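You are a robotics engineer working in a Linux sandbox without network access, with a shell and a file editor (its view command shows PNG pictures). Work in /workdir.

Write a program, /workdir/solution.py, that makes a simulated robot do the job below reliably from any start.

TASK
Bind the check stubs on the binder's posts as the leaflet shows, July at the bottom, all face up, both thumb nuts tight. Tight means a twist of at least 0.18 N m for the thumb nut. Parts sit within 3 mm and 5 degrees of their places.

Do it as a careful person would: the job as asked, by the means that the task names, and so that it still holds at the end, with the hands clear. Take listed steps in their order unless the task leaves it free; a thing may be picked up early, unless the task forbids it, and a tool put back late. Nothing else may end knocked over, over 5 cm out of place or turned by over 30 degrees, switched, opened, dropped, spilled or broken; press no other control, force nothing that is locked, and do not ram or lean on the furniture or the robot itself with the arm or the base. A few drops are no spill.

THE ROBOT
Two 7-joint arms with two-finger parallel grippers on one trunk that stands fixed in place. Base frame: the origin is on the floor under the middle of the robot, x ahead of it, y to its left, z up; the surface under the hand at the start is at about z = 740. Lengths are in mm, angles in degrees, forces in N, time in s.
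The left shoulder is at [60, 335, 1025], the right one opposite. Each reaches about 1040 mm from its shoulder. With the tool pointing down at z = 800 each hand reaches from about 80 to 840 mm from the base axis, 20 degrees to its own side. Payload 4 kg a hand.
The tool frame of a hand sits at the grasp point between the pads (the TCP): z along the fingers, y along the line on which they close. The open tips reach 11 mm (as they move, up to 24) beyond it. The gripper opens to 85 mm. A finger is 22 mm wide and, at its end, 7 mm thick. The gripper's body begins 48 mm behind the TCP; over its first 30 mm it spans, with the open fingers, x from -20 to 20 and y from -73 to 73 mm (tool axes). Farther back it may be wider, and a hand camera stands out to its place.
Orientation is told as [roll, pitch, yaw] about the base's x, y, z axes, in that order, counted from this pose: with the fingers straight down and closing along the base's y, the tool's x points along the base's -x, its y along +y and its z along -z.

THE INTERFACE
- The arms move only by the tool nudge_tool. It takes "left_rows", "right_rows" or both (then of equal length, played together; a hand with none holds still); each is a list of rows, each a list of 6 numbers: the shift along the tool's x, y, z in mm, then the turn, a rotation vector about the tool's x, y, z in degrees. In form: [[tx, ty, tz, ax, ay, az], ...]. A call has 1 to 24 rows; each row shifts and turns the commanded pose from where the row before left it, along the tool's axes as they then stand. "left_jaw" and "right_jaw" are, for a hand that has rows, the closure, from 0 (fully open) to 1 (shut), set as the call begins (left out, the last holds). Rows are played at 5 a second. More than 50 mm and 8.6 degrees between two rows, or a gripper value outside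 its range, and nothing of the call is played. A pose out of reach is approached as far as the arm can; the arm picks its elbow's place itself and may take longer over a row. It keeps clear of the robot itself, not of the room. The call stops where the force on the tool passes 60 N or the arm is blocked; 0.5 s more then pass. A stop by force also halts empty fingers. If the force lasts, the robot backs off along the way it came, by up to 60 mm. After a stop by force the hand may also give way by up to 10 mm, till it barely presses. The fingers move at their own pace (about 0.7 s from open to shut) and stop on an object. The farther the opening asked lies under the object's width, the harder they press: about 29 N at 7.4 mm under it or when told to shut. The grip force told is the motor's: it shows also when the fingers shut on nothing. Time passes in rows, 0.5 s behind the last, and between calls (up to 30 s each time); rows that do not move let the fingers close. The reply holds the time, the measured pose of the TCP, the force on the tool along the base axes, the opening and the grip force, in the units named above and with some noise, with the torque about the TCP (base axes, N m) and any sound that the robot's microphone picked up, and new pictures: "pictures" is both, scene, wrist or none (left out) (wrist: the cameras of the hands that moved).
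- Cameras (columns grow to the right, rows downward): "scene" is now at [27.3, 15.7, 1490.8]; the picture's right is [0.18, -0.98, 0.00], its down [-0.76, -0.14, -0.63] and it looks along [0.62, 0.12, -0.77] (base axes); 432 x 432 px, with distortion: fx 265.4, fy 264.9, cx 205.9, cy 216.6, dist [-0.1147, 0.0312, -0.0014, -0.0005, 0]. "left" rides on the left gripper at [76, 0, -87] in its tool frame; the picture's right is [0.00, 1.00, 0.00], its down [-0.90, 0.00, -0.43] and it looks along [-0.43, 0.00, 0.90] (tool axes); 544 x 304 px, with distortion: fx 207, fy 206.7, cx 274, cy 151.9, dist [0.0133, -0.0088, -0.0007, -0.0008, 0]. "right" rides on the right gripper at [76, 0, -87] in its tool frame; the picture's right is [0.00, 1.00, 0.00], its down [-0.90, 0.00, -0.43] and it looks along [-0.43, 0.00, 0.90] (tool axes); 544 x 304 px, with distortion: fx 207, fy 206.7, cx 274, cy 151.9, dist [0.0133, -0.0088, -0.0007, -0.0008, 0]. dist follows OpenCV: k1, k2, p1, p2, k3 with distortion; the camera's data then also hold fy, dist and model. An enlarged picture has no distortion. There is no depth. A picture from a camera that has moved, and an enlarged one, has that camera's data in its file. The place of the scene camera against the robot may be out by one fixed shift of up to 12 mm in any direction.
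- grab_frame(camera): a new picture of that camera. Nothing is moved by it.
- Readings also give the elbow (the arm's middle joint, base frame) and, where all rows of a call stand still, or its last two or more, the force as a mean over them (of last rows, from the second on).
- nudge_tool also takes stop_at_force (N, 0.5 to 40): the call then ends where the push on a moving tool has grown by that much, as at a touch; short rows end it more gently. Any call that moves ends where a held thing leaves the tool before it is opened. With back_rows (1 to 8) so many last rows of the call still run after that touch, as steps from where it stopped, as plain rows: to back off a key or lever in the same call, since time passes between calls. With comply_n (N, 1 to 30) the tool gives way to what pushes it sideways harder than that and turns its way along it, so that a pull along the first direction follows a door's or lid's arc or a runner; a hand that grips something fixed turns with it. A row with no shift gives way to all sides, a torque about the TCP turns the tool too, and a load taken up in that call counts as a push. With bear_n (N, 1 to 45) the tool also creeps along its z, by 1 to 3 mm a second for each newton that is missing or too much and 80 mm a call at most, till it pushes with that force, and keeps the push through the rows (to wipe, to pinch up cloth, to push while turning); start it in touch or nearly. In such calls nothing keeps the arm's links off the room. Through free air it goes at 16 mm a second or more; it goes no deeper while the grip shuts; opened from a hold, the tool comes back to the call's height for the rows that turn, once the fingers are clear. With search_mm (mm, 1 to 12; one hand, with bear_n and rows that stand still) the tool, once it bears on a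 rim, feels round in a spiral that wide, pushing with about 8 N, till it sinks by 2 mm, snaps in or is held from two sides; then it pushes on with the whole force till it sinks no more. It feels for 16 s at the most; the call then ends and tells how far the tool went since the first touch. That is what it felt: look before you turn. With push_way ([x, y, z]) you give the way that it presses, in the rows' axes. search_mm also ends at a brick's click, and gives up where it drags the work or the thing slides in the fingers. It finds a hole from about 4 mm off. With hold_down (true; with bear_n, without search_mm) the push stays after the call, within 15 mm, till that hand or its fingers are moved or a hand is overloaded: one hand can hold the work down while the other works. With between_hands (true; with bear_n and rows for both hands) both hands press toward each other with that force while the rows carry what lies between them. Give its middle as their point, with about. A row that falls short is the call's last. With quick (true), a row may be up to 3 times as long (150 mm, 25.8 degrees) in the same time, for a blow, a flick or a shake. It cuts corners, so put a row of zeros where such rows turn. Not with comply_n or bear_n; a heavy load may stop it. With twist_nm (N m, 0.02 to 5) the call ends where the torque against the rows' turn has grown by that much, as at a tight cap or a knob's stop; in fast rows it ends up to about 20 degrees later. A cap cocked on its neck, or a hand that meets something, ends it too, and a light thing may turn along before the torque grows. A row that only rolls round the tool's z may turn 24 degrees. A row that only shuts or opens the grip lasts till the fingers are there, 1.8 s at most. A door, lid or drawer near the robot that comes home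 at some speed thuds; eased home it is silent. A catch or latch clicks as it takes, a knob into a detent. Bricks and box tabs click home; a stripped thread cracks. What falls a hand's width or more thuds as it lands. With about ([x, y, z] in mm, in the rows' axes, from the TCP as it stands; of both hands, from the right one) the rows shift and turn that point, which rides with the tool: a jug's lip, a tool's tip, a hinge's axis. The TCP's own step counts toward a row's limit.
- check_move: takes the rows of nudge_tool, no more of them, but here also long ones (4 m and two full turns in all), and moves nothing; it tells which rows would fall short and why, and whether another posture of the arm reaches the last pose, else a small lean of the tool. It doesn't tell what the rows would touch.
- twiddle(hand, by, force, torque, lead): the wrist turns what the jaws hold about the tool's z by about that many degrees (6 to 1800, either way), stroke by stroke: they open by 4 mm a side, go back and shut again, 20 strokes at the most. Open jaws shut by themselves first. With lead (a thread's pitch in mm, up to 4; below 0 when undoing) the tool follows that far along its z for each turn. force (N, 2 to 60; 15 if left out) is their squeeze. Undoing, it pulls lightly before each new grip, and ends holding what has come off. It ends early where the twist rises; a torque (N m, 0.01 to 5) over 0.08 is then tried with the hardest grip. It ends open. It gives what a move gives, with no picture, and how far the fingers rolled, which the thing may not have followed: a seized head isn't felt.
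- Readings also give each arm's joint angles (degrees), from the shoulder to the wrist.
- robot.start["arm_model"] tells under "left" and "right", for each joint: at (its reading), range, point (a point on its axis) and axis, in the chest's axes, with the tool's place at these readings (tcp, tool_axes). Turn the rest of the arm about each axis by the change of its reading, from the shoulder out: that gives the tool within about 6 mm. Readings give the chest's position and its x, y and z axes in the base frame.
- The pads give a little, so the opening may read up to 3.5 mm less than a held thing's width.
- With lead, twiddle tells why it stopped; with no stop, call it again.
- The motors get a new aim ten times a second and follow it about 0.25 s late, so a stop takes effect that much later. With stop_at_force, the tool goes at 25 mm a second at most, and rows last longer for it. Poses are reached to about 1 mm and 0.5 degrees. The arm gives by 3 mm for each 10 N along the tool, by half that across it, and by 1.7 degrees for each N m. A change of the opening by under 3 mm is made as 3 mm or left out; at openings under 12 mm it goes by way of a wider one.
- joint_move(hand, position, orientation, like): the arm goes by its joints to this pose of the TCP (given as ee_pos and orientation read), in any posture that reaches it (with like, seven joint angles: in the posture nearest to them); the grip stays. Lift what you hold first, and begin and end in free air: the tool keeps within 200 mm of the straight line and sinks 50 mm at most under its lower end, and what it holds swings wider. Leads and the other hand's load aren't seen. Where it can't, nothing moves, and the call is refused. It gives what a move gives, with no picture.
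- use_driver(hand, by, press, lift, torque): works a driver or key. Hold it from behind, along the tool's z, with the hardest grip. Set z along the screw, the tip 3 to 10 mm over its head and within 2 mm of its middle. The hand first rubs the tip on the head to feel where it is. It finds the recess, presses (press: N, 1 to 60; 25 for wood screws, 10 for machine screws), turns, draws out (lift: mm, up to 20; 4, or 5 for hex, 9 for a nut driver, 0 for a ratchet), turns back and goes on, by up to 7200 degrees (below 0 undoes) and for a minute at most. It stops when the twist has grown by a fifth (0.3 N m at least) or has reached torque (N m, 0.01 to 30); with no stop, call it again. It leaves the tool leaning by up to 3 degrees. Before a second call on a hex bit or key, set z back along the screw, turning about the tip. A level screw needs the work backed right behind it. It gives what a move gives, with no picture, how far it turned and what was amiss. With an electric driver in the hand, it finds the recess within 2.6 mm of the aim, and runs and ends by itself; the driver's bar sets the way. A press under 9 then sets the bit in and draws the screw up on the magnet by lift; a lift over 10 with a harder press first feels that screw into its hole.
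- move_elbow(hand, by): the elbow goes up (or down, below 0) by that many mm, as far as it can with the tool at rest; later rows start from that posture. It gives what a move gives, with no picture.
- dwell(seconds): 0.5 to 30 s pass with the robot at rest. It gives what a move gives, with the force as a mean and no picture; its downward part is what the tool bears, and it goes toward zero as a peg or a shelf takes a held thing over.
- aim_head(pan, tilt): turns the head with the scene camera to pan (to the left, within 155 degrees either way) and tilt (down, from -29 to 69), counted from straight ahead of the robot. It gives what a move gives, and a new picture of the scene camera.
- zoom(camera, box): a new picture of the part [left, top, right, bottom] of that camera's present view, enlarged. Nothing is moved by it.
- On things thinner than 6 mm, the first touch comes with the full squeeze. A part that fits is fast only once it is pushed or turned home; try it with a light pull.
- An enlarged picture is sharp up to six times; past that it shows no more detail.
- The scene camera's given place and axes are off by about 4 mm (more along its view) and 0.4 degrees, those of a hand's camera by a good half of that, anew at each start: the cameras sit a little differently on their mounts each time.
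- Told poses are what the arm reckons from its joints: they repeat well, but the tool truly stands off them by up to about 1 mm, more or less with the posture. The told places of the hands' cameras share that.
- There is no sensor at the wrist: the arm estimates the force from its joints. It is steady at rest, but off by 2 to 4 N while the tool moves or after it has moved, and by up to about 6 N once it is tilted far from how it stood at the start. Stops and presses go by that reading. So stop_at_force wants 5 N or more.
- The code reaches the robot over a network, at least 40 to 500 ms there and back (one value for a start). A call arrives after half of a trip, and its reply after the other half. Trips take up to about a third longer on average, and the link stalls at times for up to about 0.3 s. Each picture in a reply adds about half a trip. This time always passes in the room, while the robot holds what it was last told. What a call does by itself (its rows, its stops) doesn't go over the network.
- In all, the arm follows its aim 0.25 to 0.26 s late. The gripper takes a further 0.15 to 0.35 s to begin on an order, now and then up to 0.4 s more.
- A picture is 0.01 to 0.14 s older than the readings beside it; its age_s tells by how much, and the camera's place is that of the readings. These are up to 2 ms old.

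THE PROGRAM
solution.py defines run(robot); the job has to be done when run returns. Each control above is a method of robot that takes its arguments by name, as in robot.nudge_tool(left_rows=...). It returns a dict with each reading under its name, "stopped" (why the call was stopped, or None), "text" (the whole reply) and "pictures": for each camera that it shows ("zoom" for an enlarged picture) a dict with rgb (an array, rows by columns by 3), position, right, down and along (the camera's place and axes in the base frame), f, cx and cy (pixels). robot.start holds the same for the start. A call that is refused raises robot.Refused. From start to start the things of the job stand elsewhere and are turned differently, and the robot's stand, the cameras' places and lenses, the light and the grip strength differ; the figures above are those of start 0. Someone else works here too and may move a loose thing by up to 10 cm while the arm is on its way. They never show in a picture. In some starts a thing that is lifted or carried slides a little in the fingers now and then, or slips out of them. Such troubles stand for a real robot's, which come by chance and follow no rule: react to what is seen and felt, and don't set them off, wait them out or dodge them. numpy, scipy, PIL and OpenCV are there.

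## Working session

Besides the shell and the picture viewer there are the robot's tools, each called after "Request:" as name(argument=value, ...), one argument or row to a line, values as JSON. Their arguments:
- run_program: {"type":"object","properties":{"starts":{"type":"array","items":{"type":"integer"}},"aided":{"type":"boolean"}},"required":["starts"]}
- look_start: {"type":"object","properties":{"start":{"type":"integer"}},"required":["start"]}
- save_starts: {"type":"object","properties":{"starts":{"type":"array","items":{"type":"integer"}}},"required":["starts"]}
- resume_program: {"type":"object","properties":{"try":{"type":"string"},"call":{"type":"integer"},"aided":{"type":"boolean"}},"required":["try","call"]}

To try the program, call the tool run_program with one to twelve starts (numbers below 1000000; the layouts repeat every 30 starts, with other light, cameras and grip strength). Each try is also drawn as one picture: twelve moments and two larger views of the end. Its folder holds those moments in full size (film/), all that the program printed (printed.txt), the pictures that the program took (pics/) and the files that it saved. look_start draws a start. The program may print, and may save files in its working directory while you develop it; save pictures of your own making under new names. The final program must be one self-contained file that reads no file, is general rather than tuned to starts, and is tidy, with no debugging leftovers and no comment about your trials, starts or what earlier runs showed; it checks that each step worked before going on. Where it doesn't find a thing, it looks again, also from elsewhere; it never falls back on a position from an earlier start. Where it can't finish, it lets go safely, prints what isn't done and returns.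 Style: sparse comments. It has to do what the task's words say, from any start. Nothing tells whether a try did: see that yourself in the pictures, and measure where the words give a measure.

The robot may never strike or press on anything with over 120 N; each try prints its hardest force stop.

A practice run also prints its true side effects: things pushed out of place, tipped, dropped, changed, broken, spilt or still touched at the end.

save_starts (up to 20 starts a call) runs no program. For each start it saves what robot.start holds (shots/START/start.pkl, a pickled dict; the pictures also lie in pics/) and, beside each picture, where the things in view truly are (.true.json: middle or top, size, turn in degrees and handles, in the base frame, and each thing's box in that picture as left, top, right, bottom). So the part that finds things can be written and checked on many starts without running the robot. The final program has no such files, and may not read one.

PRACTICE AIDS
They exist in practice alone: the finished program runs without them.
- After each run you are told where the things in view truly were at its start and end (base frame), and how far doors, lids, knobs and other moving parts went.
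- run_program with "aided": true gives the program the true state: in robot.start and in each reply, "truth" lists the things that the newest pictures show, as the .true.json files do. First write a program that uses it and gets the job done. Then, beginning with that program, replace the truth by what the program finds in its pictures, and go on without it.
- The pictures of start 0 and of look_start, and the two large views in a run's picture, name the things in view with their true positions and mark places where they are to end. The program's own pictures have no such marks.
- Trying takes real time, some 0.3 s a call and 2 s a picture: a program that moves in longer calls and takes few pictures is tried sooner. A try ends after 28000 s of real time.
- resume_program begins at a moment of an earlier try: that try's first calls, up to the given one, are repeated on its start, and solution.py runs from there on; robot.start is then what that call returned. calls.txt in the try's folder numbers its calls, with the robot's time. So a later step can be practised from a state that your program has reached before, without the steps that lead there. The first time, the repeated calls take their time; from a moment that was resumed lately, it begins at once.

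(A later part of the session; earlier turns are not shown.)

```bash
cd /workdir && cat src/35_survey.py src/40_hand.py
```

```text
# ---------------------------------------------------------------- finding things on the table

AREA = level(590, 0, TABLE)
AREA_HALF = (380, 620)
LEAFLET = np.array([(-210, 0, 0), (210, 0, 0), (210, 134, 265), (-210, 134, 265)], float)
REGION = [(x, y, TABLE) for x in (190, 1000) for y in (-640, 0, 640)] + [(1000, 0, 1000)]


def find_leaflet(view):
    """The middle of the leaning board's foot, with +y toward its back."""
    outline = np.concatenate([line(a, b, 25) for a, b in zip(LEAFLET, np.roll(LEAFLET, -1, 0))])
    small = cv2.resize(view.rgb, None, fx=0.25, fy=0.25, interpolation=cv2.INTER_AREA)
    field = edge_field(small, 1.0, floor=0.1)
    places = grid(230, 330, 7) + (750, 0, TABLE)
    best = (-1.0, None)
    for yaw in range(-120, -59, 2):
        ends = view.project(apply(turn(z=yaw), outline) + places[:, None, None])
        along = ends[:, :, 1] - ends[:, :, 0]
        angle = 2 * np.arctan2(along[..., 0], -along[..., 1])
        at = (ends.mean(2) / 4 - 0.375).astype(np.float32)
        value = cv2.remap(field, at[..., 0], at[..., 1], cv2.INTER_LINEAR)
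        score = (value[..., 0] * np.cos(angle) + value[..., 1] * np.sin(angle)).mean(1)
        best = max(best, (score.max(), level(*places[score.argmax()], yaw)), key=lambda pair: pair[0])
    return best[1]


def behind_leaflet(view, leaflet, points):
    """Which points of the room the board hides."""
    board, pixels = view.project(apply(leaflet, LEAFLET)), view.project(points)
    sides = np.array([(pixels - a) @ [a[1] - b[1], b[0] - a[0]] for a, b in zip(board, np.roll(board, -1, 0))])
    return (sides > 0).all(0) | (sides < 0).all(0)


def leaflet_gap(leaflet, points):
    """At least how far points are from the leaflet's stand."""
    x, y, z = apply(inv(leaflet), points).T
    return np.max([np.abs(x) - 215, z - 272, 0.41 * z - 0.91 * y, 0.97 * (y - 200) + 0.25 * z], 0)


class Stack:
    """What is on the binder: the top layer, the height of its face and the uppermost ring on each post."""

    def __init__(self, top=Base, height=BASE_TOP, rings=()):
        self.top, self.height, self.rings = top, height, dict(rings)

    def level_of(self, part):
        """The height of a part's face once it is put on."""
        return part.thick + (NUT_START if part.name == "thumb nut" else self.height)

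    def plus(self, part, post):
        if post is None:
            return Stack(part, self.level_of(part))
        return Stack(self.top, self.height, {**self.rings, post: part})

    def gap(self, points):
        """At least how far points in the binder's frame are from the stack and the posts."""
        x, y, z = points.T
        posts = np.maximum(np.hypot(np.abs(x) - POST_X, y) - (13 if self.rings else 3), z - 7)
        pile = np.max([np.abs(x) - 70, np.abs(y + HOLE_Y) - 33, z + POST_TOP - self.height], 0)
        return np.minimum(posts, pile)

    def outline(self):
        """The top layer with the posts or rings over it, in the frame of its face."""
        pieces = [self.top.outline]
        for x in POSTS:
            if x in self.rings:
                pieces.append(self.rings[x].border + (x, HOLE_Y, min(self.level_of(self.rings[x]), POST_TOP + 2) - self.height))
            else:
                pieces += [line((x + dx, HOLE_Y + dy, 5), (x + dx, HOLE_Y + dy, POST_TOP - self.height), 8)
                           for dx, dy in ((2.5, 0), (-2.5, 0), (0, 2.5), (0, -2.5))]
        return np.concatenate(pieces)

    def to_face(self):
        """From the binder's frame, midway between the posts' tips, to the top layer's."""
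        return shift(0, -HOLE_Y, self.height - POST_TOP)


def find_binder(view, leaflet, stack):
    """The binder's frame, or None."""
    top, best = stack.top, (None, 0.3)
    for pose, _ in candidates(view, shift(z=stack.height - TABLE) @ AREA, top.border, AREA_HALF, 2.5,
                              np.arange(0, 180, 4), 30, 30):
        for guess in (pose, pose @ turn(z=180)):
            gap = colour_gap(colour_at(view, guess, top.face), top.colour)
            if gap < 0.45 and not behind_leaflet(view, leaflet, guess[:3, 3]):
                guess, score = search(view, guess, stack.outline(), 10, 1.25, np.arange(-6, 7, 1.5))
                best = max(best, (guess @ inv(stack.to_face()), score - 0.5 * gap), key=lambda pair: pair[1])
    note(None, "binder", *best, view=view)  # DBG
    return best[0]


def find_sheets(view, sheets, is_free):
    """For each sheet, the rectangle that suits its colour, if there is one."""
    found = []
    for pose, score in candidates(view, shift(z=18) @ AREA, sheets[0].border, AREA_HALF, 2.5,
                                  np.arange(0, 180, 4), 20, 60):
        if score > 0.25 and is_free(pose):
            pose = max(pose, pose @ turn(z=180), key=lambda way: search(view, way, sheets[0].holes, 4, 1.0)[1])
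            found.append((pose, score, colour_at(view, pose, sheets[0].face)))
    cost = np.ones((len(sheets), len(found) + len(sheets)))
    for i, sheet in enumerate(sheets):
        for j, (pose, score, colour) in enumerate(found):
            cost[i, j] = 2.0 * colour_gap(colour, sheet.colour) + 1.5 * max(0.0, 0.7 - score)
    return [found[j][0] if j < len(found) else None for j in linear_sum_assignment(cost)[1]]


def find_patches(view, leaflet, tint):
    """Sheet-sized patches of a colour, the largest first."""
    points = apply(shift(z=18) @ AREA, grid(*AREA_HALF, 2.5)).reshape(int(2 * AREA_HALF[1] / 2.5) + 1, -1, 3)
    pixels = view.project(points)
    gap = colour_gap(view.sample(pixels), tint) + ~view.inside(pixels) + behind_leaflet(view, leaflet, points)
    found = []
    for limit in (0.1, 0.15, 0.21):
        labels, _ = ndimage.label(ndimage.binary_opening(ndimage.binary_closing(gap < limit), iterations=2))
        areas = np.bincount(labels.ravel()) * 2.5 ** 2
        for label in np.argsort(-areas)[:5]:
            if 1200 < areas[label] < 11000:
                middle, (length, width), yaw = cv2.minAreaRect(points[labels == label][:, :2].astype(np.float32))
                found.append((limit + abs(areas[label] - 6000) / 20000, level(*middle, TABLE + 18, yaw + 90 * (length < width))))
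    return distinct(pose for _, pose in sorted(found, key=lambda pair: pair[0]))[:3]


def distinct(poses):
    kept = []
    for pose in poses:
        if all(apart(pose, other) > 20 for other in kept):
            kept.append(pose)
    return kept


def is_brass(colour):
    return colour[2] < 0.5 * colour[0] and colour[1] < colour[0]


def find_rings(view, ring, is_free):
    """Places that may hold such a ring, the likeliest first."""
    found = []
    for pose, score in candidates(view, shift(z=ring.thick + 2) @ AREA, ring.outline, AREA_HALF, 1.0, (0,), 8, 80):
        if score > 0.45 and is_free(pose) and is_brass(colour_at(view, pose, ring.face)) == is_brass(ring.colour):
            found.append(pose)
    return found[:3]


# ---------------------------------------------------------------- measuring a part from close by

def flatten(pose, limit):
    return level(*pose[:3, 3], yaw_of(pose)) if tilt_of(pose) < limit else pose


def best_match(view, poses, outline, reach, res, turns=(0.0,)):
    return max((search(view, pose, outline, reach, res, turns) for pose in poses), key=lambda pair: pair[1])


def ways_to_lie(part, guess):
    """Poses that a part near the guess may have: the level ones, then the tilted ones."""
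    low = guess[2, 3] < TABLE + 45
    floors = TABLE + np.array([0, 6, 12, 23]) if low else guess[2, 3] - part.thick + np.array([-20, -10, 0, 10])
    flat = [level(*guess[:2, 3], floor + part.thick, yaw_of(guess)) for floor in floors]
    yield flat + [guess]
    yield [shift(z=np.abs(np.sin(np.radians([pitch, roll]))) @ part.half) @ pose @ turn(roll, pitch)
           for pose in flat[::2] for roll in (0, -12, 12, -25, 25, -40, 40) for pitch in (0, -8, 8, -17, 17, -28, 28)]


def locate(view, part, guess):
    """The pose of a part near the guess, or None."""
    sheet = isinstance(part, Sheet)
    turns = np.r_[-12:13:3, 168:193:3] if sheet else (0,)
    for poses in ways_to_lie(part, guess):
        rough = sorted((search(view, pose, part.outline, 34, 1.6 * part.res, turns) for pose in poses),
                       key=lambda pair: -pair[1])
        fits = []
        for pose, _ in rough[:4]:
            start, _ = best_match(view, (pose, pose @ turn(z=180)), part.outline, 4, part.res, (-1.5, 0, 1.5))
            pose, quality = fit([(view, part.outline)], start, part.slack, (4, 3, 2, 1, 0.6)[0 if sheet else 2:])
            merit = quality + search(view, pose, part.outline, 1, part.res)[1]
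            fits.append((merit * (abs(pose[2, 3] - start[2, 3]) < 15), pose))
        merit, pose = max(fits, key=lambda pair: pair[0])
        note(None, "locate", merit, pose)  # DBG
        if merit > (1.4 if sheet else 1.15):
            return pose
    return None


def ring_clutter(view, ring, pose):
    """A measure of the edges that lie where a fingertip would come down beside the ring."""
    floor = level(*pose[:2, 3], pose[2, 3] - ring.thick / 2)
    image, seen = view.patch(floor, 36, 0.5)
    strength = np.linalg.norm(edge_field(image, seen, 1.5, 0.05), axis=2) + 0.3 * ~seen
    rims = np.concatenate([apply(shift(z=z), circle(ring.half[0] + 2))[:, 0]
                           for z in (-ring.thick / 2, ring.thick / 2)])
    cv2.fillConvexPoly(strength, cv2.convexHull(np.int32(view.cast(floor, rims) / 0.5 + 72.5)), 0)
    tip = grid(12, 6.5, 1) + (0, ring.half[0] + 8, 0)

    def clutter(tool):
        tips = apply(level(*tool[:2, 3] - pose[:2, 3], 0, yaw_of(tool)), np.r_[tip, -tip])
        return ndimage.map_coordinates(strength, tips[:, 1::-1].T / 0.5 + 72, order=1).mean()

    return clutter


# ---------------------------------------------------------------- the hands

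STILL = [0.0] * 6
FULL = 85.0
PARK_JOINTS = [-55, 9, -46, 93, 7, 80, 97]
ARM = 727.0
WRIST = (0, 0, -309.5)


def tip_reach(opening):
    """How far the fingertips stand beyond the TCP."""
    return np.sqrt(57.15 ** 2 - (opening / 2 - 5.1) ** 2) - 32.5


def hull(opening):
    """Points on the outside of the gripper, its camera and the wrist."""
    jaw = opening / 2
    slices = [(0, 11, jaw + 7, 22), (0, 11, jaw + 11, 0), (0, 16, jaw + 30, -25), (0, 20, min(jaw + 42, 73), -50),
              (0, 20, min(jaw + 50, 73), -75), (0, 40, 55, -100), (78, 22, 24, -80), (78, 28, 24, -110),
              (25, 70, 45, -135), (0, 60, 60, -170), (0, 65, 65, -230)]
    return np.concatenate([rectangle(half_x, half_y, 10)[:, 0] + (x, 0, z) for x, half_x, half_y, z in slices])


class Hand:
    def __init__(self, robot, readings, name):
        self.robot, self.readings, self.name = robot, readings, name
        self.side = 1 if name == "left" else -1
        self.shoulder = shift(60, 335 * self.side, 1025)
        self.rest = level(380, 440 * self.side, 1080, 90 * self.side) @ DOWN
        self.lens = View(robot.start["pictures"][name])
        self.mount = inv(self.pose) @ self.lens.told
        self.fix = np.eye(4)
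        self.aim = self.pose
        self.hold = np.eye(4)

    def read(self, key):
        return self.readings[f"{self.name}_{key}"]

    @property
    def pose(self):
        pose = shift(*self.read("ee_pos"))
        pose[:3, :3] = Rotation.from_euler("xyz", self.read("orientation"), degrees=True).as_matrix()
        return pose @ DOWN

    @property
    def load(self):
        """The pose of the part in the jaws."""
        return self.pose @ self.hold

    def call(self, control, **arguments):
        reply = getattr(self.robot, control)(**arguments)
        self.readings.update(reply)
        return reply

    def play(self, rows, opening=None, **options):
        """Plays rows; returns why they were stopped, if they were."""
        if opening is not None:
            options[f"{self.name}_jaw"] = float(np.clip(1 - opening / FULL, 0, 1))
        for first in range(0, len(rows), 24):
            batch = [[float(v) for v in row] for row in rows[first:first + 24]]
            stopped = self.call("nudge_tool", **{f"{self.name}_rows": batch}, **options)["stopped"]
            for row in batch:
                self.aim = self.aim @ twist(row)
            miss = untwist(inv(self.aim) @ self.pose)
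            if not stopped and (np.linalg.norm(miss[:3]) > 20 or np.linalg.norm(miss[3:]) > 6):
                stopped = "the arm fell short"
                note(self, "SHORT", self.aim, miss, text=True)  # DBG
            if stopped:
                self.aim = self.pose
                return stopped
        return None

    def azimuth(self, pose):
        dx, dy = pose[:2, 3] - self.shoulder[:2, 3]
        return np.degrees(np.arctan2(dy, dx)) * self.side

    def winding(self, pose):
        """The tool's yaw against the arm's plane; the wrist allows about 10 to 345."""
        return (self.side * yaw_of(pose) - self.azimuth(pose)) % 360

    def upright(self, x, y, z, winding):
        return level(x, y, z, self.side * (winding + self.azimuth(shift(x, y)))) @ DOWN

    def reaches(self, pose):
        return np.linalg.norm(apply(pose, WRIST) - self.shoulder[:3, 3]) <= ARM

    def leaned(self, pose, pivot=None):
        """The pose, leant toward the shoulder as far as the arm's length asks."""
        pivot = shift(*(pose if pivot is None else pivot)[:3, 3]) @ turn(z=self.side * self.azimuth(pose))
        for angle in np.arange(0, 60, 0.5):
            leaning = pivot @ turn(y=-angle) @ inv(pivot) @ pose
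            if self.reaches(leaning):
                break
        return leaning

    def path(self, start, goal, speed):
        (lean, yaw), (last_lean, last_yaw) = lean_and_yaw(start), lean_and_yaw(goal)
        spin = wrap(last_yaw - yaw)
        if abs(spin) > 25:
            wound = self.winding(goal) + self.azimuth(goal) - self.winding(start) - self.azimuth(start)
            spin += 360 * round((self.side * wound - spin) / 360)
        way = goal[:3, 3] - start[:3, 3]
        count = int(max(np.linalg.norm(way) / (speed / 5), np.hypot(spin, np.linalg.norm(last_lean - lean)) / 8)) + 1
        return [shift(*start[:3, 3] + way * share) @ turn(*lean + (last_lean - lean) * share) @ turn(z=yaw + spin * share) @ DOWN
                for share in np.arange(1, count + 1) / count]

    def rows(self, goals, speed):
        poses = [self.aim]
        for goal in goals:
            poses += self.path(poses[-1], goal, speed)
        return [untwist(inv(a) @ b) for a, b in zip(poses, poses[1:])]

    def move(self, *goals, speed=200.0, opening=None, **options):
        stopped = self.play(self.rows(goals, speed) + [STILL] * 2, opening, **options)
        miss = untwist(inv(self.aim) @ self.pose)
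        if np.abs(miss).max() > 3.5 or stopped and not options: note(self, "missed", goals[-1], self.winding(goals[-1]), miss, text=True)  # DBG
        self.aim = self.aim @ twist(miss * (1.0 if np.linalg.norm(miss[:3]) > 1.0 else 0.5))
        return stopped

    def roll(self, by, step, opening=None, **options):
        count = int(abs(by) / step) + 1
        return self.play([[0, 0, 0, 0, 0, by / count]] * count, opening, **options)

    def raised(self, pose, height):
        return self.leaned(shift(z=max(0.0, height - pose[2, 3])) @ pose)

    def set_jaws(self, opening):
        self.play([STILL] * 5, opening)

    def home(self):
        self.call("joint_move", hand=self.name, position=self.rest[:3, 3].tolist(),
                  orientation=[0, 0, 90 * self.side], like=PARK_JOINTS)
        self.aim = self.rest

    def holds(self, part):
        return self.read("gripper_force") > 3 and abs(self.read("opening") - part.width + 1) < 4

    def look(self, points=None):
        """A picture, enlarged to the given points of the room."""
        if points is None:
            return View(self.robot.grab_frame(camera=self.name)["pictures"][self.name], self.fix)
        pixels = self.lens.project(points, self.pose @ self.mount @ self.fix)
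        return View(enlarge(self.robot, self.name, pixels, self.lens.size), self.fix)
```

```bash
cd /workdir && sed -n 1,330p src/50_job.py
```

```text
# ---------------------------------------------------------------- the job

CRUISE = POST_TOP + 50
LOW = TABLE + 65
BERTH = 170.0
NUT_DOWN = POST_TOP + 1


class Trouble(Exception):
    """A step did not work."""


class Missing(Trouble):
    """A thing is not to be seen from anywhere."""


class Job:
    def __init__(self, robot):
        self.robot = robot
        readings = dict(robot.start)
        self.hands = [Hand(robot, readings, name) for name in ("left", "right")]
        self.sheets = make_sheets()
        self.washers, self.nuts = make_rings()
        self.done, self.tight = [], set()
        self.spots, self.bad_grips = {}, []
        self.stack = Stack()
        self.binder = self.leaflet = None
        self.scene_shift = np.eye(4)

    # Moving about

    def detour(self, pose):
        """A point in front of the leaflet, for a pose beside it."""
        back = apply(inv(self.leaflet), pose[:3, 3])[1] + 60
        return [shift(*self.leaflet[:3, 1] * -back) @ pose] if back > 20 and pose[2, 3] < 1050 else []

    def travel(self, hand, goal, opening=None, height=CRUISE):
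        for other in self.hands:
            if other is not hand and apart(other.aim, other.rest) > 5 and goal is not hand.rest:
                self.travel(other, other.rest)
        rise, over = hand.raised(hand.aim, height), hand.raised(goal, height)
        way = self.detour(rise) + self.detour(over) if apart(rise, over) > 60 else []
        stopped = hand.move(rise, *way, over, hand.leaned(goal), opening=opening)
        if stopped:
            raise Trouble(stopped)

    def carry(self, hand, goal):
        """Brings a part to the goal, low over the table except near the binder."""
        line_ = np.linspace(hand.aim[:2, 3], goal[:2, 3])
        near = np.flatnonzero(np.linalg.norm(line_ - self.face()[:2, 3], axis=1) < BERTH)
        if len(near) and near[0] > 0:
            self.travel(hand, shift(*line_[near[0] - 1] - goal[:2, 3], LOW - goal[2, 3]) @ goal, height=LOW)
        self.travel(hand, goal, height=CRUISE if len(near) else LOW)

    def park(self):
        for hand in self.hands:
            if apart(hand.aim, hand.rest) > 5:
                self.travel(hand, hand.rest)

    def nearest(self, pose):
        return min(self.hands, key=lambda hand: apart(hand.shoulder, pose))

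    def overhead(self, hand, pose, height):
        """A tool pose over a sheet's pose, the way round that suits the wrist."""
        tools = [level(*pose[:2, 3], height, yaw_of(pose) + flip) @ DOWN for flip in (0, 180)]
        return min(tools, key=lambda tool: abs(hand.winding(tool) - 175))

    # Looking over the table

    def head_view(self):
        self.park()
        whole = View(self.robot.aim_head(pan=0, tilt=52)["pictures"]["scene"])
        view = self.shifted(View(panorama(self.robot, "scene", whole, REGION, 900)))
        self.leaflet = find_leaflet(view)
        return view

    def shifted(self, view):
        return View(view.picture, inv(view.told) @ self.scene_shift @ view.told)

    def overviews(self):
        """Views of the whole table, each with whether it is the head's."""
        yield self.head_view(), True
        for hand in self.hands:
            for yaw in (90, -90):
                self.travel(hand, level(540, 250 * hand.side, 1050, yaw * hand.side) @ DOWN)
                yield View(panorama(self.robot, hand.name, hand.look(), REGION, 380), hand.fix), False
                self.park()

    def survey(self, view, from_head):
        """Notes where the loose parts seem to be."""
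        face = self.face()

        def is_free(pose):
            x, y = view.cast(face, apply(inv(face), pose[:3, 3]))
            return not behind_leaflet(view, self.leaflet, pose[:3, 3]) and (abs(x) > 55 or abs(y) > 25)

        sheets = [sheet for sheet in self.sheets if sheet not in self.done]
        for sheet, match in zip(sheets, find_sheets(view, sheets, is_free) if sheets else []):
            spots = [] if match is None else [match]
            if from_head and sheet.tint is not None:
                spots = [self.onto_binder(view, patch) for patch in find_patches(view, self.leaflet, sheet.tint)] + spots
            elif from_head and spots:
                sheet.tint, sheet.home = colour_at(view, match, sheet.face), shift(z=BAR_TOP + sheet.thick - match[2, 3]) @ match
            self.spots[sheet] = distinct(spots)
        for rings in (self.washers, self.nuts):
            self.spots.update(dict.fromkeys(rings, find_rings(view, rings[0], is_free)))
        note(self, "survey", [len(v) for v in self.spots.values()], view=view)  # DBG

    def onto_binder(self, view, pose):
        """The pose, moved along its line of sight to the posts' tips if that line passes over them."""
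        x, y = view.cast(self.binder, apply(inv(self.binder), pose[:3, 3]))
        return level(*apply(self.binder, (x, y, 0)), yaw_of(pose)) if abs(x) < 40 and abs(y + HOLE_Y) < 30 else pose

    def guesses(self, part):
        """Places to look for a part: from the last survey, then from new ones."""
        views = self.overviews()
        while True:
            while self.spots.get(part):
                yield self.spots[part].pop(0)
            view = next(views, None)
            if view is None:
                return
            self.survey(*view)

    # Measuring the binder

    def face(self):
        return self.binder @ self.stack.to_face()

    def confirm_binder(self, sight, *stacks):
        """Looks for the binder with sight(): where it last was, else wherever it seems to be now."""
        last = self.binder
        if last is not None and sight():
            return
        for view, _ in self.overviews():
            for stack in (self.stack, *stacks):
                self.binder = find_binder(view, self.leaflet, stack)
                if self.binder is not None and sight():
                    return
                self.binder = last
        raise Missing("the binder is not to be seen")

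    def sight_binder(self, hand):
        """Finds the binder by its top layer; the hand is empty."""
        face = self.face()
        self.travel(hand, self.overhead(hand, face, max(CRUISE, self.stack.height + 95)))
        view = hand.look(corners(face, self.stack.top.half, 35))
        turns = np.arange(-20, 21, 2)
        pose, score = search(view, face, self.stack.outline(), 32, 1.0, np.r_[turns, turns + 180])
        pose, quality = fit([(view, self.stack.top.outline)], pose, FLAT, (2, 1, 0.6))
        note(self, "sight", pose, score, quality, view=view, show=[(pose, self.stack.top.outline)])  # DBG
        if quality > 0.5:
            self.binder = pose @ inv(self.stack.to_face())
        return quality > 0.5

    def sight_posts(self, hand, posts=POSTS, leeway=1.5):
        """Measures the tips of the posts; returns the sightings, or None."""
        sights = []
        for x in posts:
            tip = self.binder @ shift(x)
            view = hand.look(np.r_[corners(tip, (10, 10)), corners(tip @ shift(z=-12), (10, 10))])
            tip, quality = find_tip(view, tip, 7)
            note(self, "tip", tip, quality, view=view, show=[(tip, post_outline(view, tip))], quiet=quality > 0.6)  # DBG
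            if quality < 0.45:
                return None
            sights.append((view, x, tip[:3, 3]))
        if len(posts) == 1:
            self.binder = level(*sights[0][2], yaw_of(self.binder)) @ shift(-posts[0])
            return sights
        a, b = sights[0][2], sights[1][2]
        if abs(np.linalg.norm(b - a) - 2 * POST_X) > leeway:
            return None
        self.binder = level(*(a + b) / 2, np.degrees(np.arctan2(*(b - a)[1::-1])))
        return sights

    def calibrate(self, hand):
        """Finds how the hand's camera sits on its mount, from the posts seen from several sides."""
        self.confirm_binder(lambda: self.sight_binder(hand))
        sights = []
        for winding, lift in ((70, 35), (160, 70), (250, 35), (160, 35)):
            if hand.move(hand.leaned(hand.upright(*self.binder[:2, 3], POST_TOP + lift, winding) @ shift(-25))):
                return False
            sights += self.sight_posts(hand, leeway=6.0) or []

        def errors(guess):
            binder = level(*guess[6:8], POST_TOP, guess[8])
            misses = [(view.project(apply(binder, (x, 0, 0)), view.told @ twist(guess[:6])) - view.project(tip))
                      * view.grain(tip) / 0.1 for view, x, tip in sights]
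            return np.concatenate(misses + [guess[:3] / 2, guess[3:6] / 0.25])

        best = least_squares(errors, [0] * 6 + [*self.binder[:2, 3], yaw_of(self.binder)], loss="soft_l1")
        note(self, "calib", best.x, len(sights), np.abs(best.fun).max() / 10)  # DBG
        if len(sights) < 8 or np.abs(best.fun).max() > 7:
            return False
        hand.fix = twist(best.x[:6])
        self.binder = level(*best.x[6:8], POST_TOP, best.x[8])
        return True

    # Taking a part

    def sheet_grips(self, hand, sheet, pose):
        """Grips across a sheet; thin ones are taken with level jaws that reach down to the lower edge."""
        if sheet.thick < 5:
            roll = np.degrees(np.arctan2(pose[2, 1], pose[2, 2]))
            pose = pose @ turn(x=-roll) @ shift(z=-sheet.half[1] * abs(np.sin(np.radians(roll))))
        for flip in (0, 180):
            for aside in (0, -15, 15, -30, 30, -45, 45):
                grip = level(aside, 0, -sheet.depth, flip) @ DOWN @ shift(z=-tip_reach(sheet.width))
                tool = hand.leaned(pose @ grip)
                winding = max(abs(hand.winding(end) - 175) for end in (tool, self.binder @ grip))
                yield winding / 160 + max(0, winding - 165) + abs(aside) / 20, tool

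    def ring_grips(self, hand, ring, pose):
        """Grips across a ring, leaning only about the line on which the jaws close."""
        for winding in range(15, 341, 15):
            for pitch in (0, 6, -6, 10, -10, 14, -14, 18, -18, 22, -22, 27, -27, 33, -33, 40, -40):
                for aside in (0, -4, 4):
                    middle = aside + np.clip(pitch / 2.5, -5, 5)
                    depth = ring.depth - 11 * abs(np.sin(np.radians(pitch)))
                    tool = (hand.upright(*pose[:3, 3], winding) @ shift(middle, 0, depth) @ turn(y=pitch)
                            @ shift(z=-tip_reach(ring.width)))
                    if abs(middle) < 7 and hand.reaches(shift(z=8) @ tool):
                        yield abs(winding - 170) / 3000 + abs(aside) / 100 + abs(pitch) / 80, tool

    def grips(self, hand, part, pose, clutter=lambda tool: 0.0):
        """Tool poses that take the part, the best first."""
        body = hull(part.gape)

        def cost(pair):
            own, tool = pair
            points = apply(tool, body)
            leaflet, binder = leaflet_gap(self.leaflet, points).min(), self.stack.gap(apply(inv(self.binder), points)).min()
            failed = sum(apart(tool, bad) < 10 and abs(wrap(2 * (yaw_of(tool) - yaw_of(bad)))) < 50 for bad in self.bad_grips)
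            return own + clutter(tool) + max(0, 16 - leaflet) / 25 + max(0, 3 - binder) / 4 + failed

        grips = (self.sheet_grips if isinstance(part, Sheet) else self.ring_grips)(hand, part, pose)
        return [tool for _, tool in sorted(grips, key=cost)]

    def is_wanted(self, view, part, pose):
        """Whether the thing at pose is this part, and loose."""
        if isinstance(part, Ring):
            return all(apart(pose, self.binder @ shift(post)) > 6 for post in self.stack.rings)
        colour = colour_at(view, pose, part.face)
        gaps = {other: colour_gap(colour, other.colour) for other in self.sheets if other not in self.done}
        note(self, "colour", colour, gaps[part], min(gaps.values()))  # DBG
        return gaps[part] < min(0.5, min(gaps.values()) + 0.12)

    def inspect(self, hand, part, guess):
        """Measures a part from two heights; returns its pose and a grip for it, or None."""
        sheet = isinstance(part, Sheet)
        tools = self.grips(hand, part, guess)
        if not tools:
            return None
        self.travel(hand, hand.raised(shift(z=110) @ tools[0] @ shift(0 if sheet else -35), CRUISE - 10), part.gape)
        far = hand.look(corners(guess, part.half, 35))
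        pose = locate(far, part, guess)
        note(self, "far " + part.name, pose, view=far, show=[(guess if pose is None else pose, part.outline)])  # DBG
        if pose is None or not self.is_wanted(far, part, pose):
            return None
        pose = flatten(pose, 3 if sheet else 90)
        clutter = (lambda tool: 0.0) if sheet else ring_clutter(far, part, pose)
        tools = self.grips(hand, part, pose, clutter)
        if not tools:
            return None
        self.travel(hand, shift(z=40) @ tools[0], height=hand.aim[2, 3])
        near = hand.look(corners(pose, part.half, 12))
        again, score = search(near, pose, part.outline, 9, part.res / 2, (-2, 0, 2) if sheet else (0,))
        if not sheet:
            again[:3, 3] = crossing([(far, pose), (near, again)])
        pose, quality = fit([(far, part.outline), (near, part.outline)], again, part.slack, (1.5, 1, 0.6, 0.4))
        note(self, "near", pose, score, quality, view=near, show=[(pose, part.outline)], truth=part)  # DBG
        if quality < 0.5 or score < 0.5 or not TABLE - 4 < pose[2, 3] - part.thick < POST_TOP + 15:
            return None
        pose = flatten(pose, 3 if sheet else 90)
        return pose, min(self.grips(hand, part, pose, clutter)[:8], key=lambda tool: abs(wrap(yaw_of(tool) - yaw_of(hand.aim))) // 20)

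    def grasp(self, hand, part, tool):
        """Feels down beside the part and shuts the jaws on it; returns how far the floor kept them short."""
        longer = tip_reach(part.width) - tip_reach(part.gape)
        if hand.move(hand.leaned(shift(z=part.depth + 8) @ tool), speed=60, stop_at_force=12):
            raise Trouble(f"the way to the {part.name} is blocked")
        hand.move(shift(z=-longer - 1.5) @ tool, speed=12, stop_at_force=6)
        short = hand.pose[2, 3] + longer - tool[2, 3]
        note(self, "down", short, hand.read("force"), hand.readings["stopped"])  # DBG
        if short > max(4.0, part.depth - 2.5):
            raise Trouble(f"the way to the {part.name} is blocked")
        hand.move(shift(z=max(0.0, short + (0.3 if part.thick > 3 else -0.7))) @ tool, speed=25)
        hand.set_jaws(part.squeeze)
        note(self, "shut", hand.read("opening"), hand.read("gripper_force"), hand.read("force"))  # DBG
        if not hand.holds(part):
            raise Trouble(f"no grip on the {part.name}")
        return short

    def fetch(self, part):
        """Finds a part and lifts it; returns the hand and whether its grip is fit for threading."""
        for guess in self.guesses(part):
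            hand = self.nearest(guess)
            found = self.inspect(hand, part, guess)
            if found is None:
                continue
            pose, tool = found
            if part.home is None:
                part.home = pose
            self.spots[part].insert(0, pose)
            self.bad_grips.append(tool)
            short = self.grasp(hand, part, tool)
            hand.hold = inv(hand.pose) @ pose
            if hand.move(hand.leaned(shift(z=20) @ hand.aim), speed=60) or not hand.holds(part):
                raise Trouble(f"the {part.name} slipped out")
            self.spots[part].pop(0)
            self.bad_grips.pop()
            askew = part.thick < 5 and (tilt_of(pose) > 4 or short > 1.5)
            return hand, not askew and abs(inv(hand.hold)[0, 3]) < 22
        raise Missing(f"the {part.name} is not to be seen")

    def set_down(self, hand, part):
        """Lays the held part on a free resting place."""
        sheet = isinstance(part, Sheet)
        homes = [part.home] + [other.home @ shift(z=part.thick - other.thick) for other in self.done
                               if isinstance(other, type(part)) and other.home is not None]
        places = [home @ turn(z=spin) for home in homes for spin in range(0, 360, 180 if sheet else 15)]
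        tools = [place @ inv(hand.hold) for place in places]
        best = int(np.argmin([apart(tool, hand.aim) + abs(hand.winding(tool) - hand.winding(hand.aim)) / 4
                              + 1000 * (not hand.reaches(tool) or abs(hand.winding(tool) - 175) > 165) for tool in tools]))
        self.carry(hand, shift(z=25) @ tools[best])
        hand.move(hand.leaned(shift(z=1) @ tools[best]), speed=20, stop_at_force=8)
        hand.set_jaws(part.gape)
        self.spots[part].insert(0, places[best])
        note(self, "set down", places[best], hand.read("force"))  # DBG
```

```bash
cd /workdir && sed -n 330,630p src/50_job.py; cat dbg.py inject.py build.py ed.py m.py tr.py
```

```text
    def let_go(self, part):
        """Frees the jaws and lifts them clear."""
        for hand in self.hands:
            if hand.holds(part) and hand.load[2, 3] > TABLE + 30:
                with suppress(Trouble):
                    self.set_down(hand, part)
            if apart(hand.aim, hand.rest) > 5:
                hand.set_jaws(part.gape)
                hand.move(hand.raised(hand.aim, CRUISE))

    # Putting a part on the posts

    def sight_held(self, hand, part, reach):
        """Measures how the part sits in the jaws; returns how far its holes have moved in them."""
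        if not hand.holds(part):
            raise Trouble(f"the {part.name} slipped out")
        sheet = isinstance(part, Sheet)
        last = hand.load
        view = hand.look(corners(last, part.half, reach + 2))
        fits = []
        for sinks, pitches in (((0,), (0,)), ((-4, -2, 0, 2), (-12, -8, -5, -2.5, 0, 2.5, 5, 8, 12) if sheet else (0,))):
            poses = [last @ shift(z=sink) @ turn(y=pitch) for sink in sinks for pitch in pitches]
            pose, _ = best_match(view, poses, part.flanks, (reach, 3) if sheet else reach, part.res / 2)
            fits.append(fit([(view, part.flanks)], pose, (3, 3, 3, 0, 3, 2) if sheet else (3, 3, 3, 2, 2, 0),
                            (3, 1.5, 0.8, 0.5, 0.3, 0.3)))
            if fits[0][1] > 0.8:
                break
        pose, quality = max(fits, key=lambda pair: pair[1])
        note(self, "held", untwist(inv(last) @ pose), [q for _, q in fits], view=view, show=[(pose, part.flanks)])  # DBG
        if quality < 0.55:
            raise Trouble(f"the {part.name} sits badly in the jaws")
        hand.hold = inv(hand.pose) @ flatten(pose, 2.0 if sheet else 4.0)
        return np.abs(apply(hand.load, part.holes[:, 0]) - apply(last, part.holes[:, 0])).max()

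    def seat(self, hand, part, post):
        """The part's pose on the binder, with its underside level with the posts' tips."""
        if isinstance(part, Sheet):
            return shift(0, -HOLE_Y, part.thick)

        def cost(seat):
            tool = self.binder @ seat @ inv(hand.hold)
            winding = hand.winding(tool)
            return (tilt_of(inv(tool) @ hand.leaned(tool)) + abs(winding - hand.winding(hand.aim)) / 100
                    + max(0, abs(winding - 175) - 155))

        return min((level(post, 0, part.thick, spin) for spin in range(0, 360, 10)), key=cost)

    def deliver(self, hand, part, post):
        """Threads the held part on its post or posts, lowers it and lets go."""
        sheet = isinstance(part, Sheet)
        seat = self.seat(hand, part, post)

        def tool(lift):
            place = shift(z=lift) @ self.binder @ seat
            return hand.leaned(place @ inv(hand.hold), place @ shift(z=-part.thick))

        def sight_posts():
            self.carry(hand, shift(*self.binder[:3, 1] * -45 * sheet) @ tool(32) @ shift(-35))
            return self.sight_posts(hand) if sheet else self.sight_posts(hand, (post,))

        for _ in range(3):
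            self.confirm_binder(sight_posts)
            self.sight_held(hand, part, 9)
            hand.move(tool(15), tool(5), speed=80)
            self.sight_held(hand, part, 4)
            holes = part.holes[:, 0]
            miss = np.abs(apply(hand.load, holes) - apply(self.binder @ seat, holes))[:, :2].max()
            note(self, "miss", miss)  # DBG
            if miss > 1.0:
                hand.move(tool(3), speed=25)
            hand.move(tool(-5), speed=10, stop_at_force=7)
            moved = self.sight_held(hand, part, 4)
            depth = POST_TOP + part.thick - hand.load[2, 3]
            note(self, "enter", moved, depth, untwist(inv(self.binder @ seat) @ hand.load), hand.read("force"))  # DBG
            if moved < 2.0 and depth > 2.5:
                break
            hand.move(tool(12), speed=50)
        else:
            raise Trouble(f"the {part.name} does not go on")
        if part in self.nuts:
            hand.move(tool(-11), speed=6, stop_at_force=6)
        else:
            hand.move(tool(self.stack.height - POST_TOP + 1 + max(0, part.depth - part.thick)), speed=25, stop_at_force=8)
        note(self, "low", hand.load[2, 3] - self.stack.level_of(part), hand.read("force"), hand.read("opening"), hand.readings["stopped"])  # DBG
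        hand.set_jaws(part.gape)

    def lies_right(self, hand, part, post):
        """Whether the part is seen where it belongs."""
        sheet = isinstance(part, Sheet)
        if sheet:
            place = self.face() @ shift(z=part.thick)
            self.travel(hand, self.overhead(hand, place, CRUISE) @ shift(-15), part.gape)
        else:
            place = self.binder @ shift(post, 0, self.stack.level_of(part) - POST_TOP)
            self.travel(hand, hand.upright(*place[:2, 3], CRUISE, hand.winding(hand.aim)), part.gape)
        view = hand.look(corners(place, part.half, 12))
        slack = (2, 2, 2, 0, 0, 2) if sheet else (2, 2, 0, 0, 0, 0)
        pose, quality = fit([(view, part.border)], place, slack, (1.5, 1, 0.6, 0.5) if sheet else (3, 2, 1, 0.6))
        off = np.abs(untwist(inv(place) @ pose))
        colour = colour_at(view, pose, part.face)
        note(self, "seated", off, quality, colour, colour_gap(colour, part.colour), colour_gap(colour, self.stack.top.colour), view=view, show=[(pose, part.border)])  # DBG
        return (quality > 0.6 and (off < (2.5, 2.5, 3.5, 1, 1, 2.5)).all()
                and colour_gap(colour, part.colour) < colour_gap(colour, self.stack.top.colour) + 0.15)

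    def is_seated(self, hand, part, post):
        """Checks the part's place, allowing for a binder that has moved."""
        def sight():
            if post is not None:
                return self.sight_binder(hand)
            self.travel(hand, self.overhead(hand, self.face(), CRUISE) @ shift(-15))
            return self.sight_posts(hand)

        if self.lies_right(hand, part, post):
            return True
        last = self.binder
        with suppress(Missing):
            self.confirm_binder(sight, self.stack.plus(part, post))
        return np.abs(untwist(inv(last) @ self.binder)).max() > 0.7 and self.lies_right(hand, part, post)

    def press(self, hand, part, post):
        """Pushes a part that hangs on the posts down with the fingertips."""
        if isinstance(part, Sheet):
            opening, tool = 0.0, self.overhead(hand, self.binder @ shift(0, -5), POST_TOP)
        else:
            opening, tool = 10.0, hand.upright(*apply(self.binder, (post, 0, 0)), hand.winding(hand.aim))
        self.travel(hand, shift(z=45) @ tool, opening)
        depth = POST_TOP - self.stack.level_of(part) - tip_reach(opening) + 1
        hand.move(hand.leaned(shift(z=-depth) @ tool), speed=20, stop_at_force=10)
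        note(self, "press", hand.pose[2, 3] - tip_reach(opening) - self.stack.level_of(part), hand.read("force"))  # DBG
        hand.move(hand.raised(hand.aim, CRUISE))

    def try_mounting(self, part, post):
        hand, firm = self.fetch(part)
        if not firm:
            self.set_down(hand, part)
            hand, _ = self.fetch(part)
        self.deliver(hand, part, post)
        if not self.is_seated(hand, part, post):
            self.press(hand, part, post)
            if not self.is_seated(hand, part, post):
                raise Trouble(f"the {part.name} is not in place")

    def mount(self, part, post=None):
        self.bad_grips, searches = [], 0
        for _ in range(8):
            try:
                self.try_mounting(part, post)
                break
            except Trouble as trouble:
                print(f"Trying again: {trouble}")
                note(self, "TROUBLE", truth=part, scene=True)  # DBG
                searches += isinstance(trouble, Missing)
                self.let_go(part)
                with suppress(Trouble):
                    if self.is_seated(self.nearest(self.binder), part, post):
                        break
                if searches == 2:
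                    raise
        else:
            raise Trouble(f"the {part.name} could not be put on")
        self.done.append(part)
        self.stack = self.stack.plus(part, post)

    # The thumb nuts

    def sight_nut(self, hand, post):
        """Finds the binder anew and returns how high the nut's face is."""
        nut = self.nuts[0]
        self.confirm_binder(lambda: self.sight_binder(hand))
        place = self.binder @ shift(post, 0, 4)
        sights = []
        for height, back in ((CRUISE, 35), (CRUISE - 10, 0)):
            self.travel(hand, hand.upright(*place[:2, 3], height, 165) @ shift(-back), nut.gape)
            view = hand.look(corners(place, nut.half, 10))
            sights.append((view, search(view, place, nut.outline, 8, 0.3)[0]))
        pose = level(*crossing(sights), yaw_of(place))
        pose, quality = fit([(view, nut.outline) for view, _ in sights], pose, (5, 5, 5, 0, 0, 0), (1.5, 1, 0.6, 0.4))
        note(self, "nut", untwist(inv(place) @ pose), pose[2, 3], quality, view=view, show=[(pose, nut.outline)])  # DBG
        if quality < 0.5 or apart(pose, place) > 4:
            raise Trouble("the thumb nut is not on its post")
        self.binder = shift(*(pose[:2, 3] - place[:2, 3])) @ self.binder
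        return pose[2, 3]

    def stroke(self, hand, post, by, face):
        """Turns a nut while pressing the binder on the table; returns the twist and how far the jaws sank."""
        nut = self.nuts[0]
        wound = winding = hand.winding(hand.aim)
        while not 20 <= winding - by * hand.side <= 330:
            winding += 45 * hand.side
        if winding != wound:
            hand.roll((wound - winding) * hand.side, 23.5)
        centre = apply(self.binder, (post, 0, 0))[:2]
        tool = hand.upright(*centre, face + 14, winding)
        for _ in range(4):
            if hand.move(tool):
                raise Trouble("the hand cannot get at the thumb nut")
            if apart(hand.pose, tool) < 0.9 and abs(hand.pose[2, 3] - tool[2, 3]) < 1.5:
                break
        hand.play([STILL] * 4, 0.0)
        if not hand.holds(nut):
            raise Trouble("no grip on the thumb nut")
        push, before = float(np.clip(0.38 * hand.read("gripper_force"), 6, 13)), hand.pose[2, 3]
        stopped = hand.roll(by, 23.5 if by > 60 else 7, bear_n=push)
        held, sunk = hand.read("moment")[2], before - hand.pose[2, 3]
        a = (hand.read("force")[2], hand.read("opening"), hand.read("gripper_force"))  # DBG
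        hand.play([STILL] * 2, nut.gape + 1)
        hand.aim = hand.upright(*centre, hand.pose[2, 3] - push / 2, winding - by * hand.side)
        note(self, "stroke", by, face, held - hand.read("moment")[2], sunk, a, stopped)  # DBG
        return held - hand.read("moment")[2], sunk

    def screw_down(self, hand, post):
        """Screws a nut on in ever shorter strokes; returns whether it has come to a firm stop."""
        left = 360 * max(0.0, self.sight_nut(hand, post) - NUT_DOWN)
        self.travel(hand, hand.upright(*apply(self.binder, (post, 0, 40)), 175 + 135 * hand.side))
        torque, signs = 0.0, int(post in self.tight)
        for _ in range(30):
            if signs or left < 700 and torque > 0.2:
                by = 8
            elif left < 150 or torque > 0.09:
                by = 27
            else:
                by = 90 if left < 550 else 270
            torque, sunk = self.stroke(hand, post, by, NUT_DOWN + np.clip(left / 360, 0, 6))
            left -= by
            if left < 700:
                signs += int(torque >= 0.25) + int(sunk > 1.2 + by / 100)
            if signs >= 2 and torque >= 0.25 or signs >= 4 and torque >= 0.21:
                return True
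        return False

    def tighten(self, post):
        hand = self.nearest(self.binder @ shift(post))
        for _ in range(4):
            try:
                if self.screw_down(hand, post) and self.sight_nut(hand, post) < NUT_DOWN + 1.8:
                    self.tight.add(post)
                    return
            except Trouble as trouble:
                print(f"Trying again: {trouble}")
                hand.set_jaws(self.nuts[0].gape)
            self.tight.discard(post)
        raise Trouble("a thumb nut does not get tight")

    # The whole

    def prepare(self):
        for hand in self.hands:
            hand.home()
        view = self.head_view()
        self.binder = seen = find_binder(view, self.leaflet, self.stack)
        for hand in self.hands:
            if not any(self.calibrate(hand) for _ in range(3)):
                raise Trouble("the posts are not to be seen")
        if seen is not None and apart(seen, self.binder) < 28:
            self.scene_shift = shift(*(self.binder[:2, 3] - seen[:2, 3]))
            self.leaflet = self.scene_shift @ self.leaflet
        self.survey(self.shifted(view), True)
        note(self, "scene", self.scene_shift[:2, 3], truth=Base)  # DBG

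    def run(self):
        self.prepare()
        for sheet in self.sheets:
            self.mount(sheet)
        self.survey(self.head_view(), True)
        for rings in (self.washers, self.nuts):
            for ring, post in zip(rings, POSTS):
                self.mount(ring, post)
        for post in POSTS + POSTS[:1]:
            self.tighten(post)
        self.park()

    def give_up(self, reason):
        print(f"Stopped: {reason}")
        for part in self.sheets + self.washers + self.nuts:
            if part not in self.done:
                print(f"Not done: putting on the {part.name}")
        for _ in set(POSTS) - self.tight:
            print("Not done: tightening a thumb nut")
        with suppress(Trouble, self.robot.Refused):
            for part in self.sheets + self.washers + self.nuts:
                if any(hand.holds(part) for hand in self.hands) and part not in self.done:
                    self.let_go(part)
            if self.leaflet is not None:
                self.park()


def run(robot):
    job = Job(robot)
    try:
        job.run()
    except (Trouble, robot.Refused) as trouble:
        job.give_up(trouble)
import numpy as np, pickle, time
from PIL import Image
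N=[0]; T0=time.time(); LOG=None
NAMES={'July':'july','Augu':'august','Sept':'september','thir':'third','Octo':'october','Nove':'november','Dece':'december','four':'fourth','cove':'binder cover','wash':'post washer','thum':'thumb nut','bind':'binder back'}
def fmt(x):
    import core
    if isinstance(x,np.ndarray) and x.shape==(4,4): return fmt(np.r_[x[:3,3],core.yaw_of(x),core.tilt_of(x)])
    if isinstance(x,(np.ndarray,list,tuple)): return '['+' '.join(fmt(v) for v in x)+']'
    if isinstance(x,(float,np.floating)): return f'{x:.2f}' if abs(x)<10 else f'{x:.1f}'
    if x is None: return '-'
    return str(x)[:90]
def note(job,name,*vals,view=None,show=(),truth=None,quiet=False,scene=False,text=False):
    import core
    from viz import over
    global LOG
    if LOG is None: LOG=open('log.txt','a')
    rd={'t':0} if job is None else job.readings if hasattr(job,'readings') else job.hands[0].readings; tag=''
    if view is not None:
        N[0]+=1; tag=f'v{N[0]:03d}'
        n=name.split()[0]
        pickle.dump((view.picture,core.inv(view.told)@view.pose,[p for p,o in show]),open(f'{tag}_{n}.pkl','wb'))
        Image.fromarray(over(view,show,1,tag+' '+name)).save(f'{tag}_{n}.jpg',quality=85)
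    tr=''
    if truth is not None and 'truth' in job.robot.start:
        T=list(rd.get('truth',[]))
        if scene or not T:
            r=job.robot.grab_frame(camera='scene'); T=list(r.get('truth',[]))
            for h in job.hands:
                if core.apart(h.aim,h.rest)>5: T+=job.robot.grab_frame(camera=h.name).get('truth',[])
        else: T=[]
        tr=' TRUE '+' '.join(sorted({fmt([*t['centre'],t['yaw'],t['tilt']]) for t in T if t['name'].startswith(NAMES[truth.name[:4]])})) if T else ''
    line=f"{rd['t']:6.1f} {name} "+' '.join(fmt(v) for v in vals)+f' {tag}{tr}'
    if text: line+=' | '+' | '.join(l for l in rd['text'].split('\n') if l and not l.startswith(('left_','right_','chest','head','t:','truth')))[:330]
    LOG.write(line+'\n'); LOG.flush()
    if name.isupper(): print(line)
"""dev only: drop parts on purpose"""
import core, numpy as np, zlib
def arm(robot,p=0.5,only=None,late=0.3):
    rng=np.random.default_rng(zlib.crc32(repr(robot.start['left_ee_pos']).encode()+robot.start['pictures']['scene']['rgb'][:9].tobytes()))
    carry,play,mount=core.Job.carry,core.Hand.play,core.Job.mount
    st={'part':None,'drop':None}
    def my_mount(self,part,post=None):
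        st['part']=part
        st['drop']=None
        if rng.random()<p and (only is None or any(o in part.name for o in only)): st['drop']='late' if rng.random()<late else 'early'
        try: mount(self,part,post)
        except core.Trouble as t:
            print('GAVE UP',part.name,t); core.note(self,'GAVEUP',truth=part,scene=True)
    def my_carry(self,hand,goal):
        st['in']=True
        try: carry(self,hand,goal)
        finally: st['in']=False
    def my_play(self,rows,opening=None,**o):
        if st.get('in') and st['drop'] and len(rows)>3:
            end=self.aim
            for r in rows: end=end@core.twist(r)
            high=end[2,3]>850
            if high or st['drop']=='early':
                k=int(rng.integers(0,max(1,min(len(rows)-4,12) if not high else len(rows)-3))); st['drop']=None
                if k: play(self,rows[:k],opening,**o)
                play(self,rows[k:k+4],st['part'].width+7)
                play(self,[core.STILL]*3,st['part'].squeeze)
                print('DROP',st['part'].name,np.round(self.pose[:3,3]))
                return 'injected'
        return play(self,rows,opening,**o)
    core.Job.carry,core.Hand.play,core.Job.mount=my_carry,my_play,my_mount
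import glob,sys,re
text=''.join(open(f).read() for f in sorted(glob.glob('/workdir/src/*.py'))).rstrip('\n')+'\n'
open('/workdir/core.py','w').write(text)
clean=''.join(l for l in text.splitlines(True) if not l.rstrip().endswith('# DBG'))
open('/workdir/final.py','w').write(clean)
def edit(p,*pairs):
    p='/workdir/src/'+p
    s=open(p).read()
    for a,b in pairs:
        if isinstance(a,tuple):
            i=s.index(a[0]); j=s.index(a[1],i) if a[1] else len(s); s=s[:i]+b+s[j:]
        else:
            assert a in s,(p,a); s=s.replace(a,b)
    open(p,'w').write(s)
import sys,glob
from mont import mont
d=glob.glob(f'/workdir/runs/{sys.argv[1]}')[0]
fs=[glob.glob(f'{d}/v{int(n):03d}_*.jpg')[0] if n.isdigit() else f'{d}/{n}' for n in sys.argv[4:]]
mont(fs,int(sys.argv[2]),scale=float(sys.argv[3]))
import json,sys,pickle
def truth(s):
    out=[]
    for c in ['scene','left','right']:
        d=json.load(open(f'/workdir/shots/{s}/pics/000_{c}.true.json'))
        for t in d['things']:
            t={k:v for k,v in t.items() if k!='box'}
            if t not in out: out.append(t)
    return out
if __name__=='__main__':
    for s in map(int,sys.argv[1:]):
        d=pickle.load(open(f'shots/{s}/start.pkl','rb'))
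        print('---',s,d['left_ee_pos'],d['right_ee_pos'],d['chest position'],d['head pan, tilt'])
        for t in sorted(truth(s),key=lambda t:t['name']):
            print('  ',t['name'][:22].ljust(22),t['centre'],t['size'],t['yaw'],t['tilt'],t['foot_top_z'],{k:v for k,v in t.items() if k not in('name','centre','size','yaw','tilt','foot_top_z')} or '')
```

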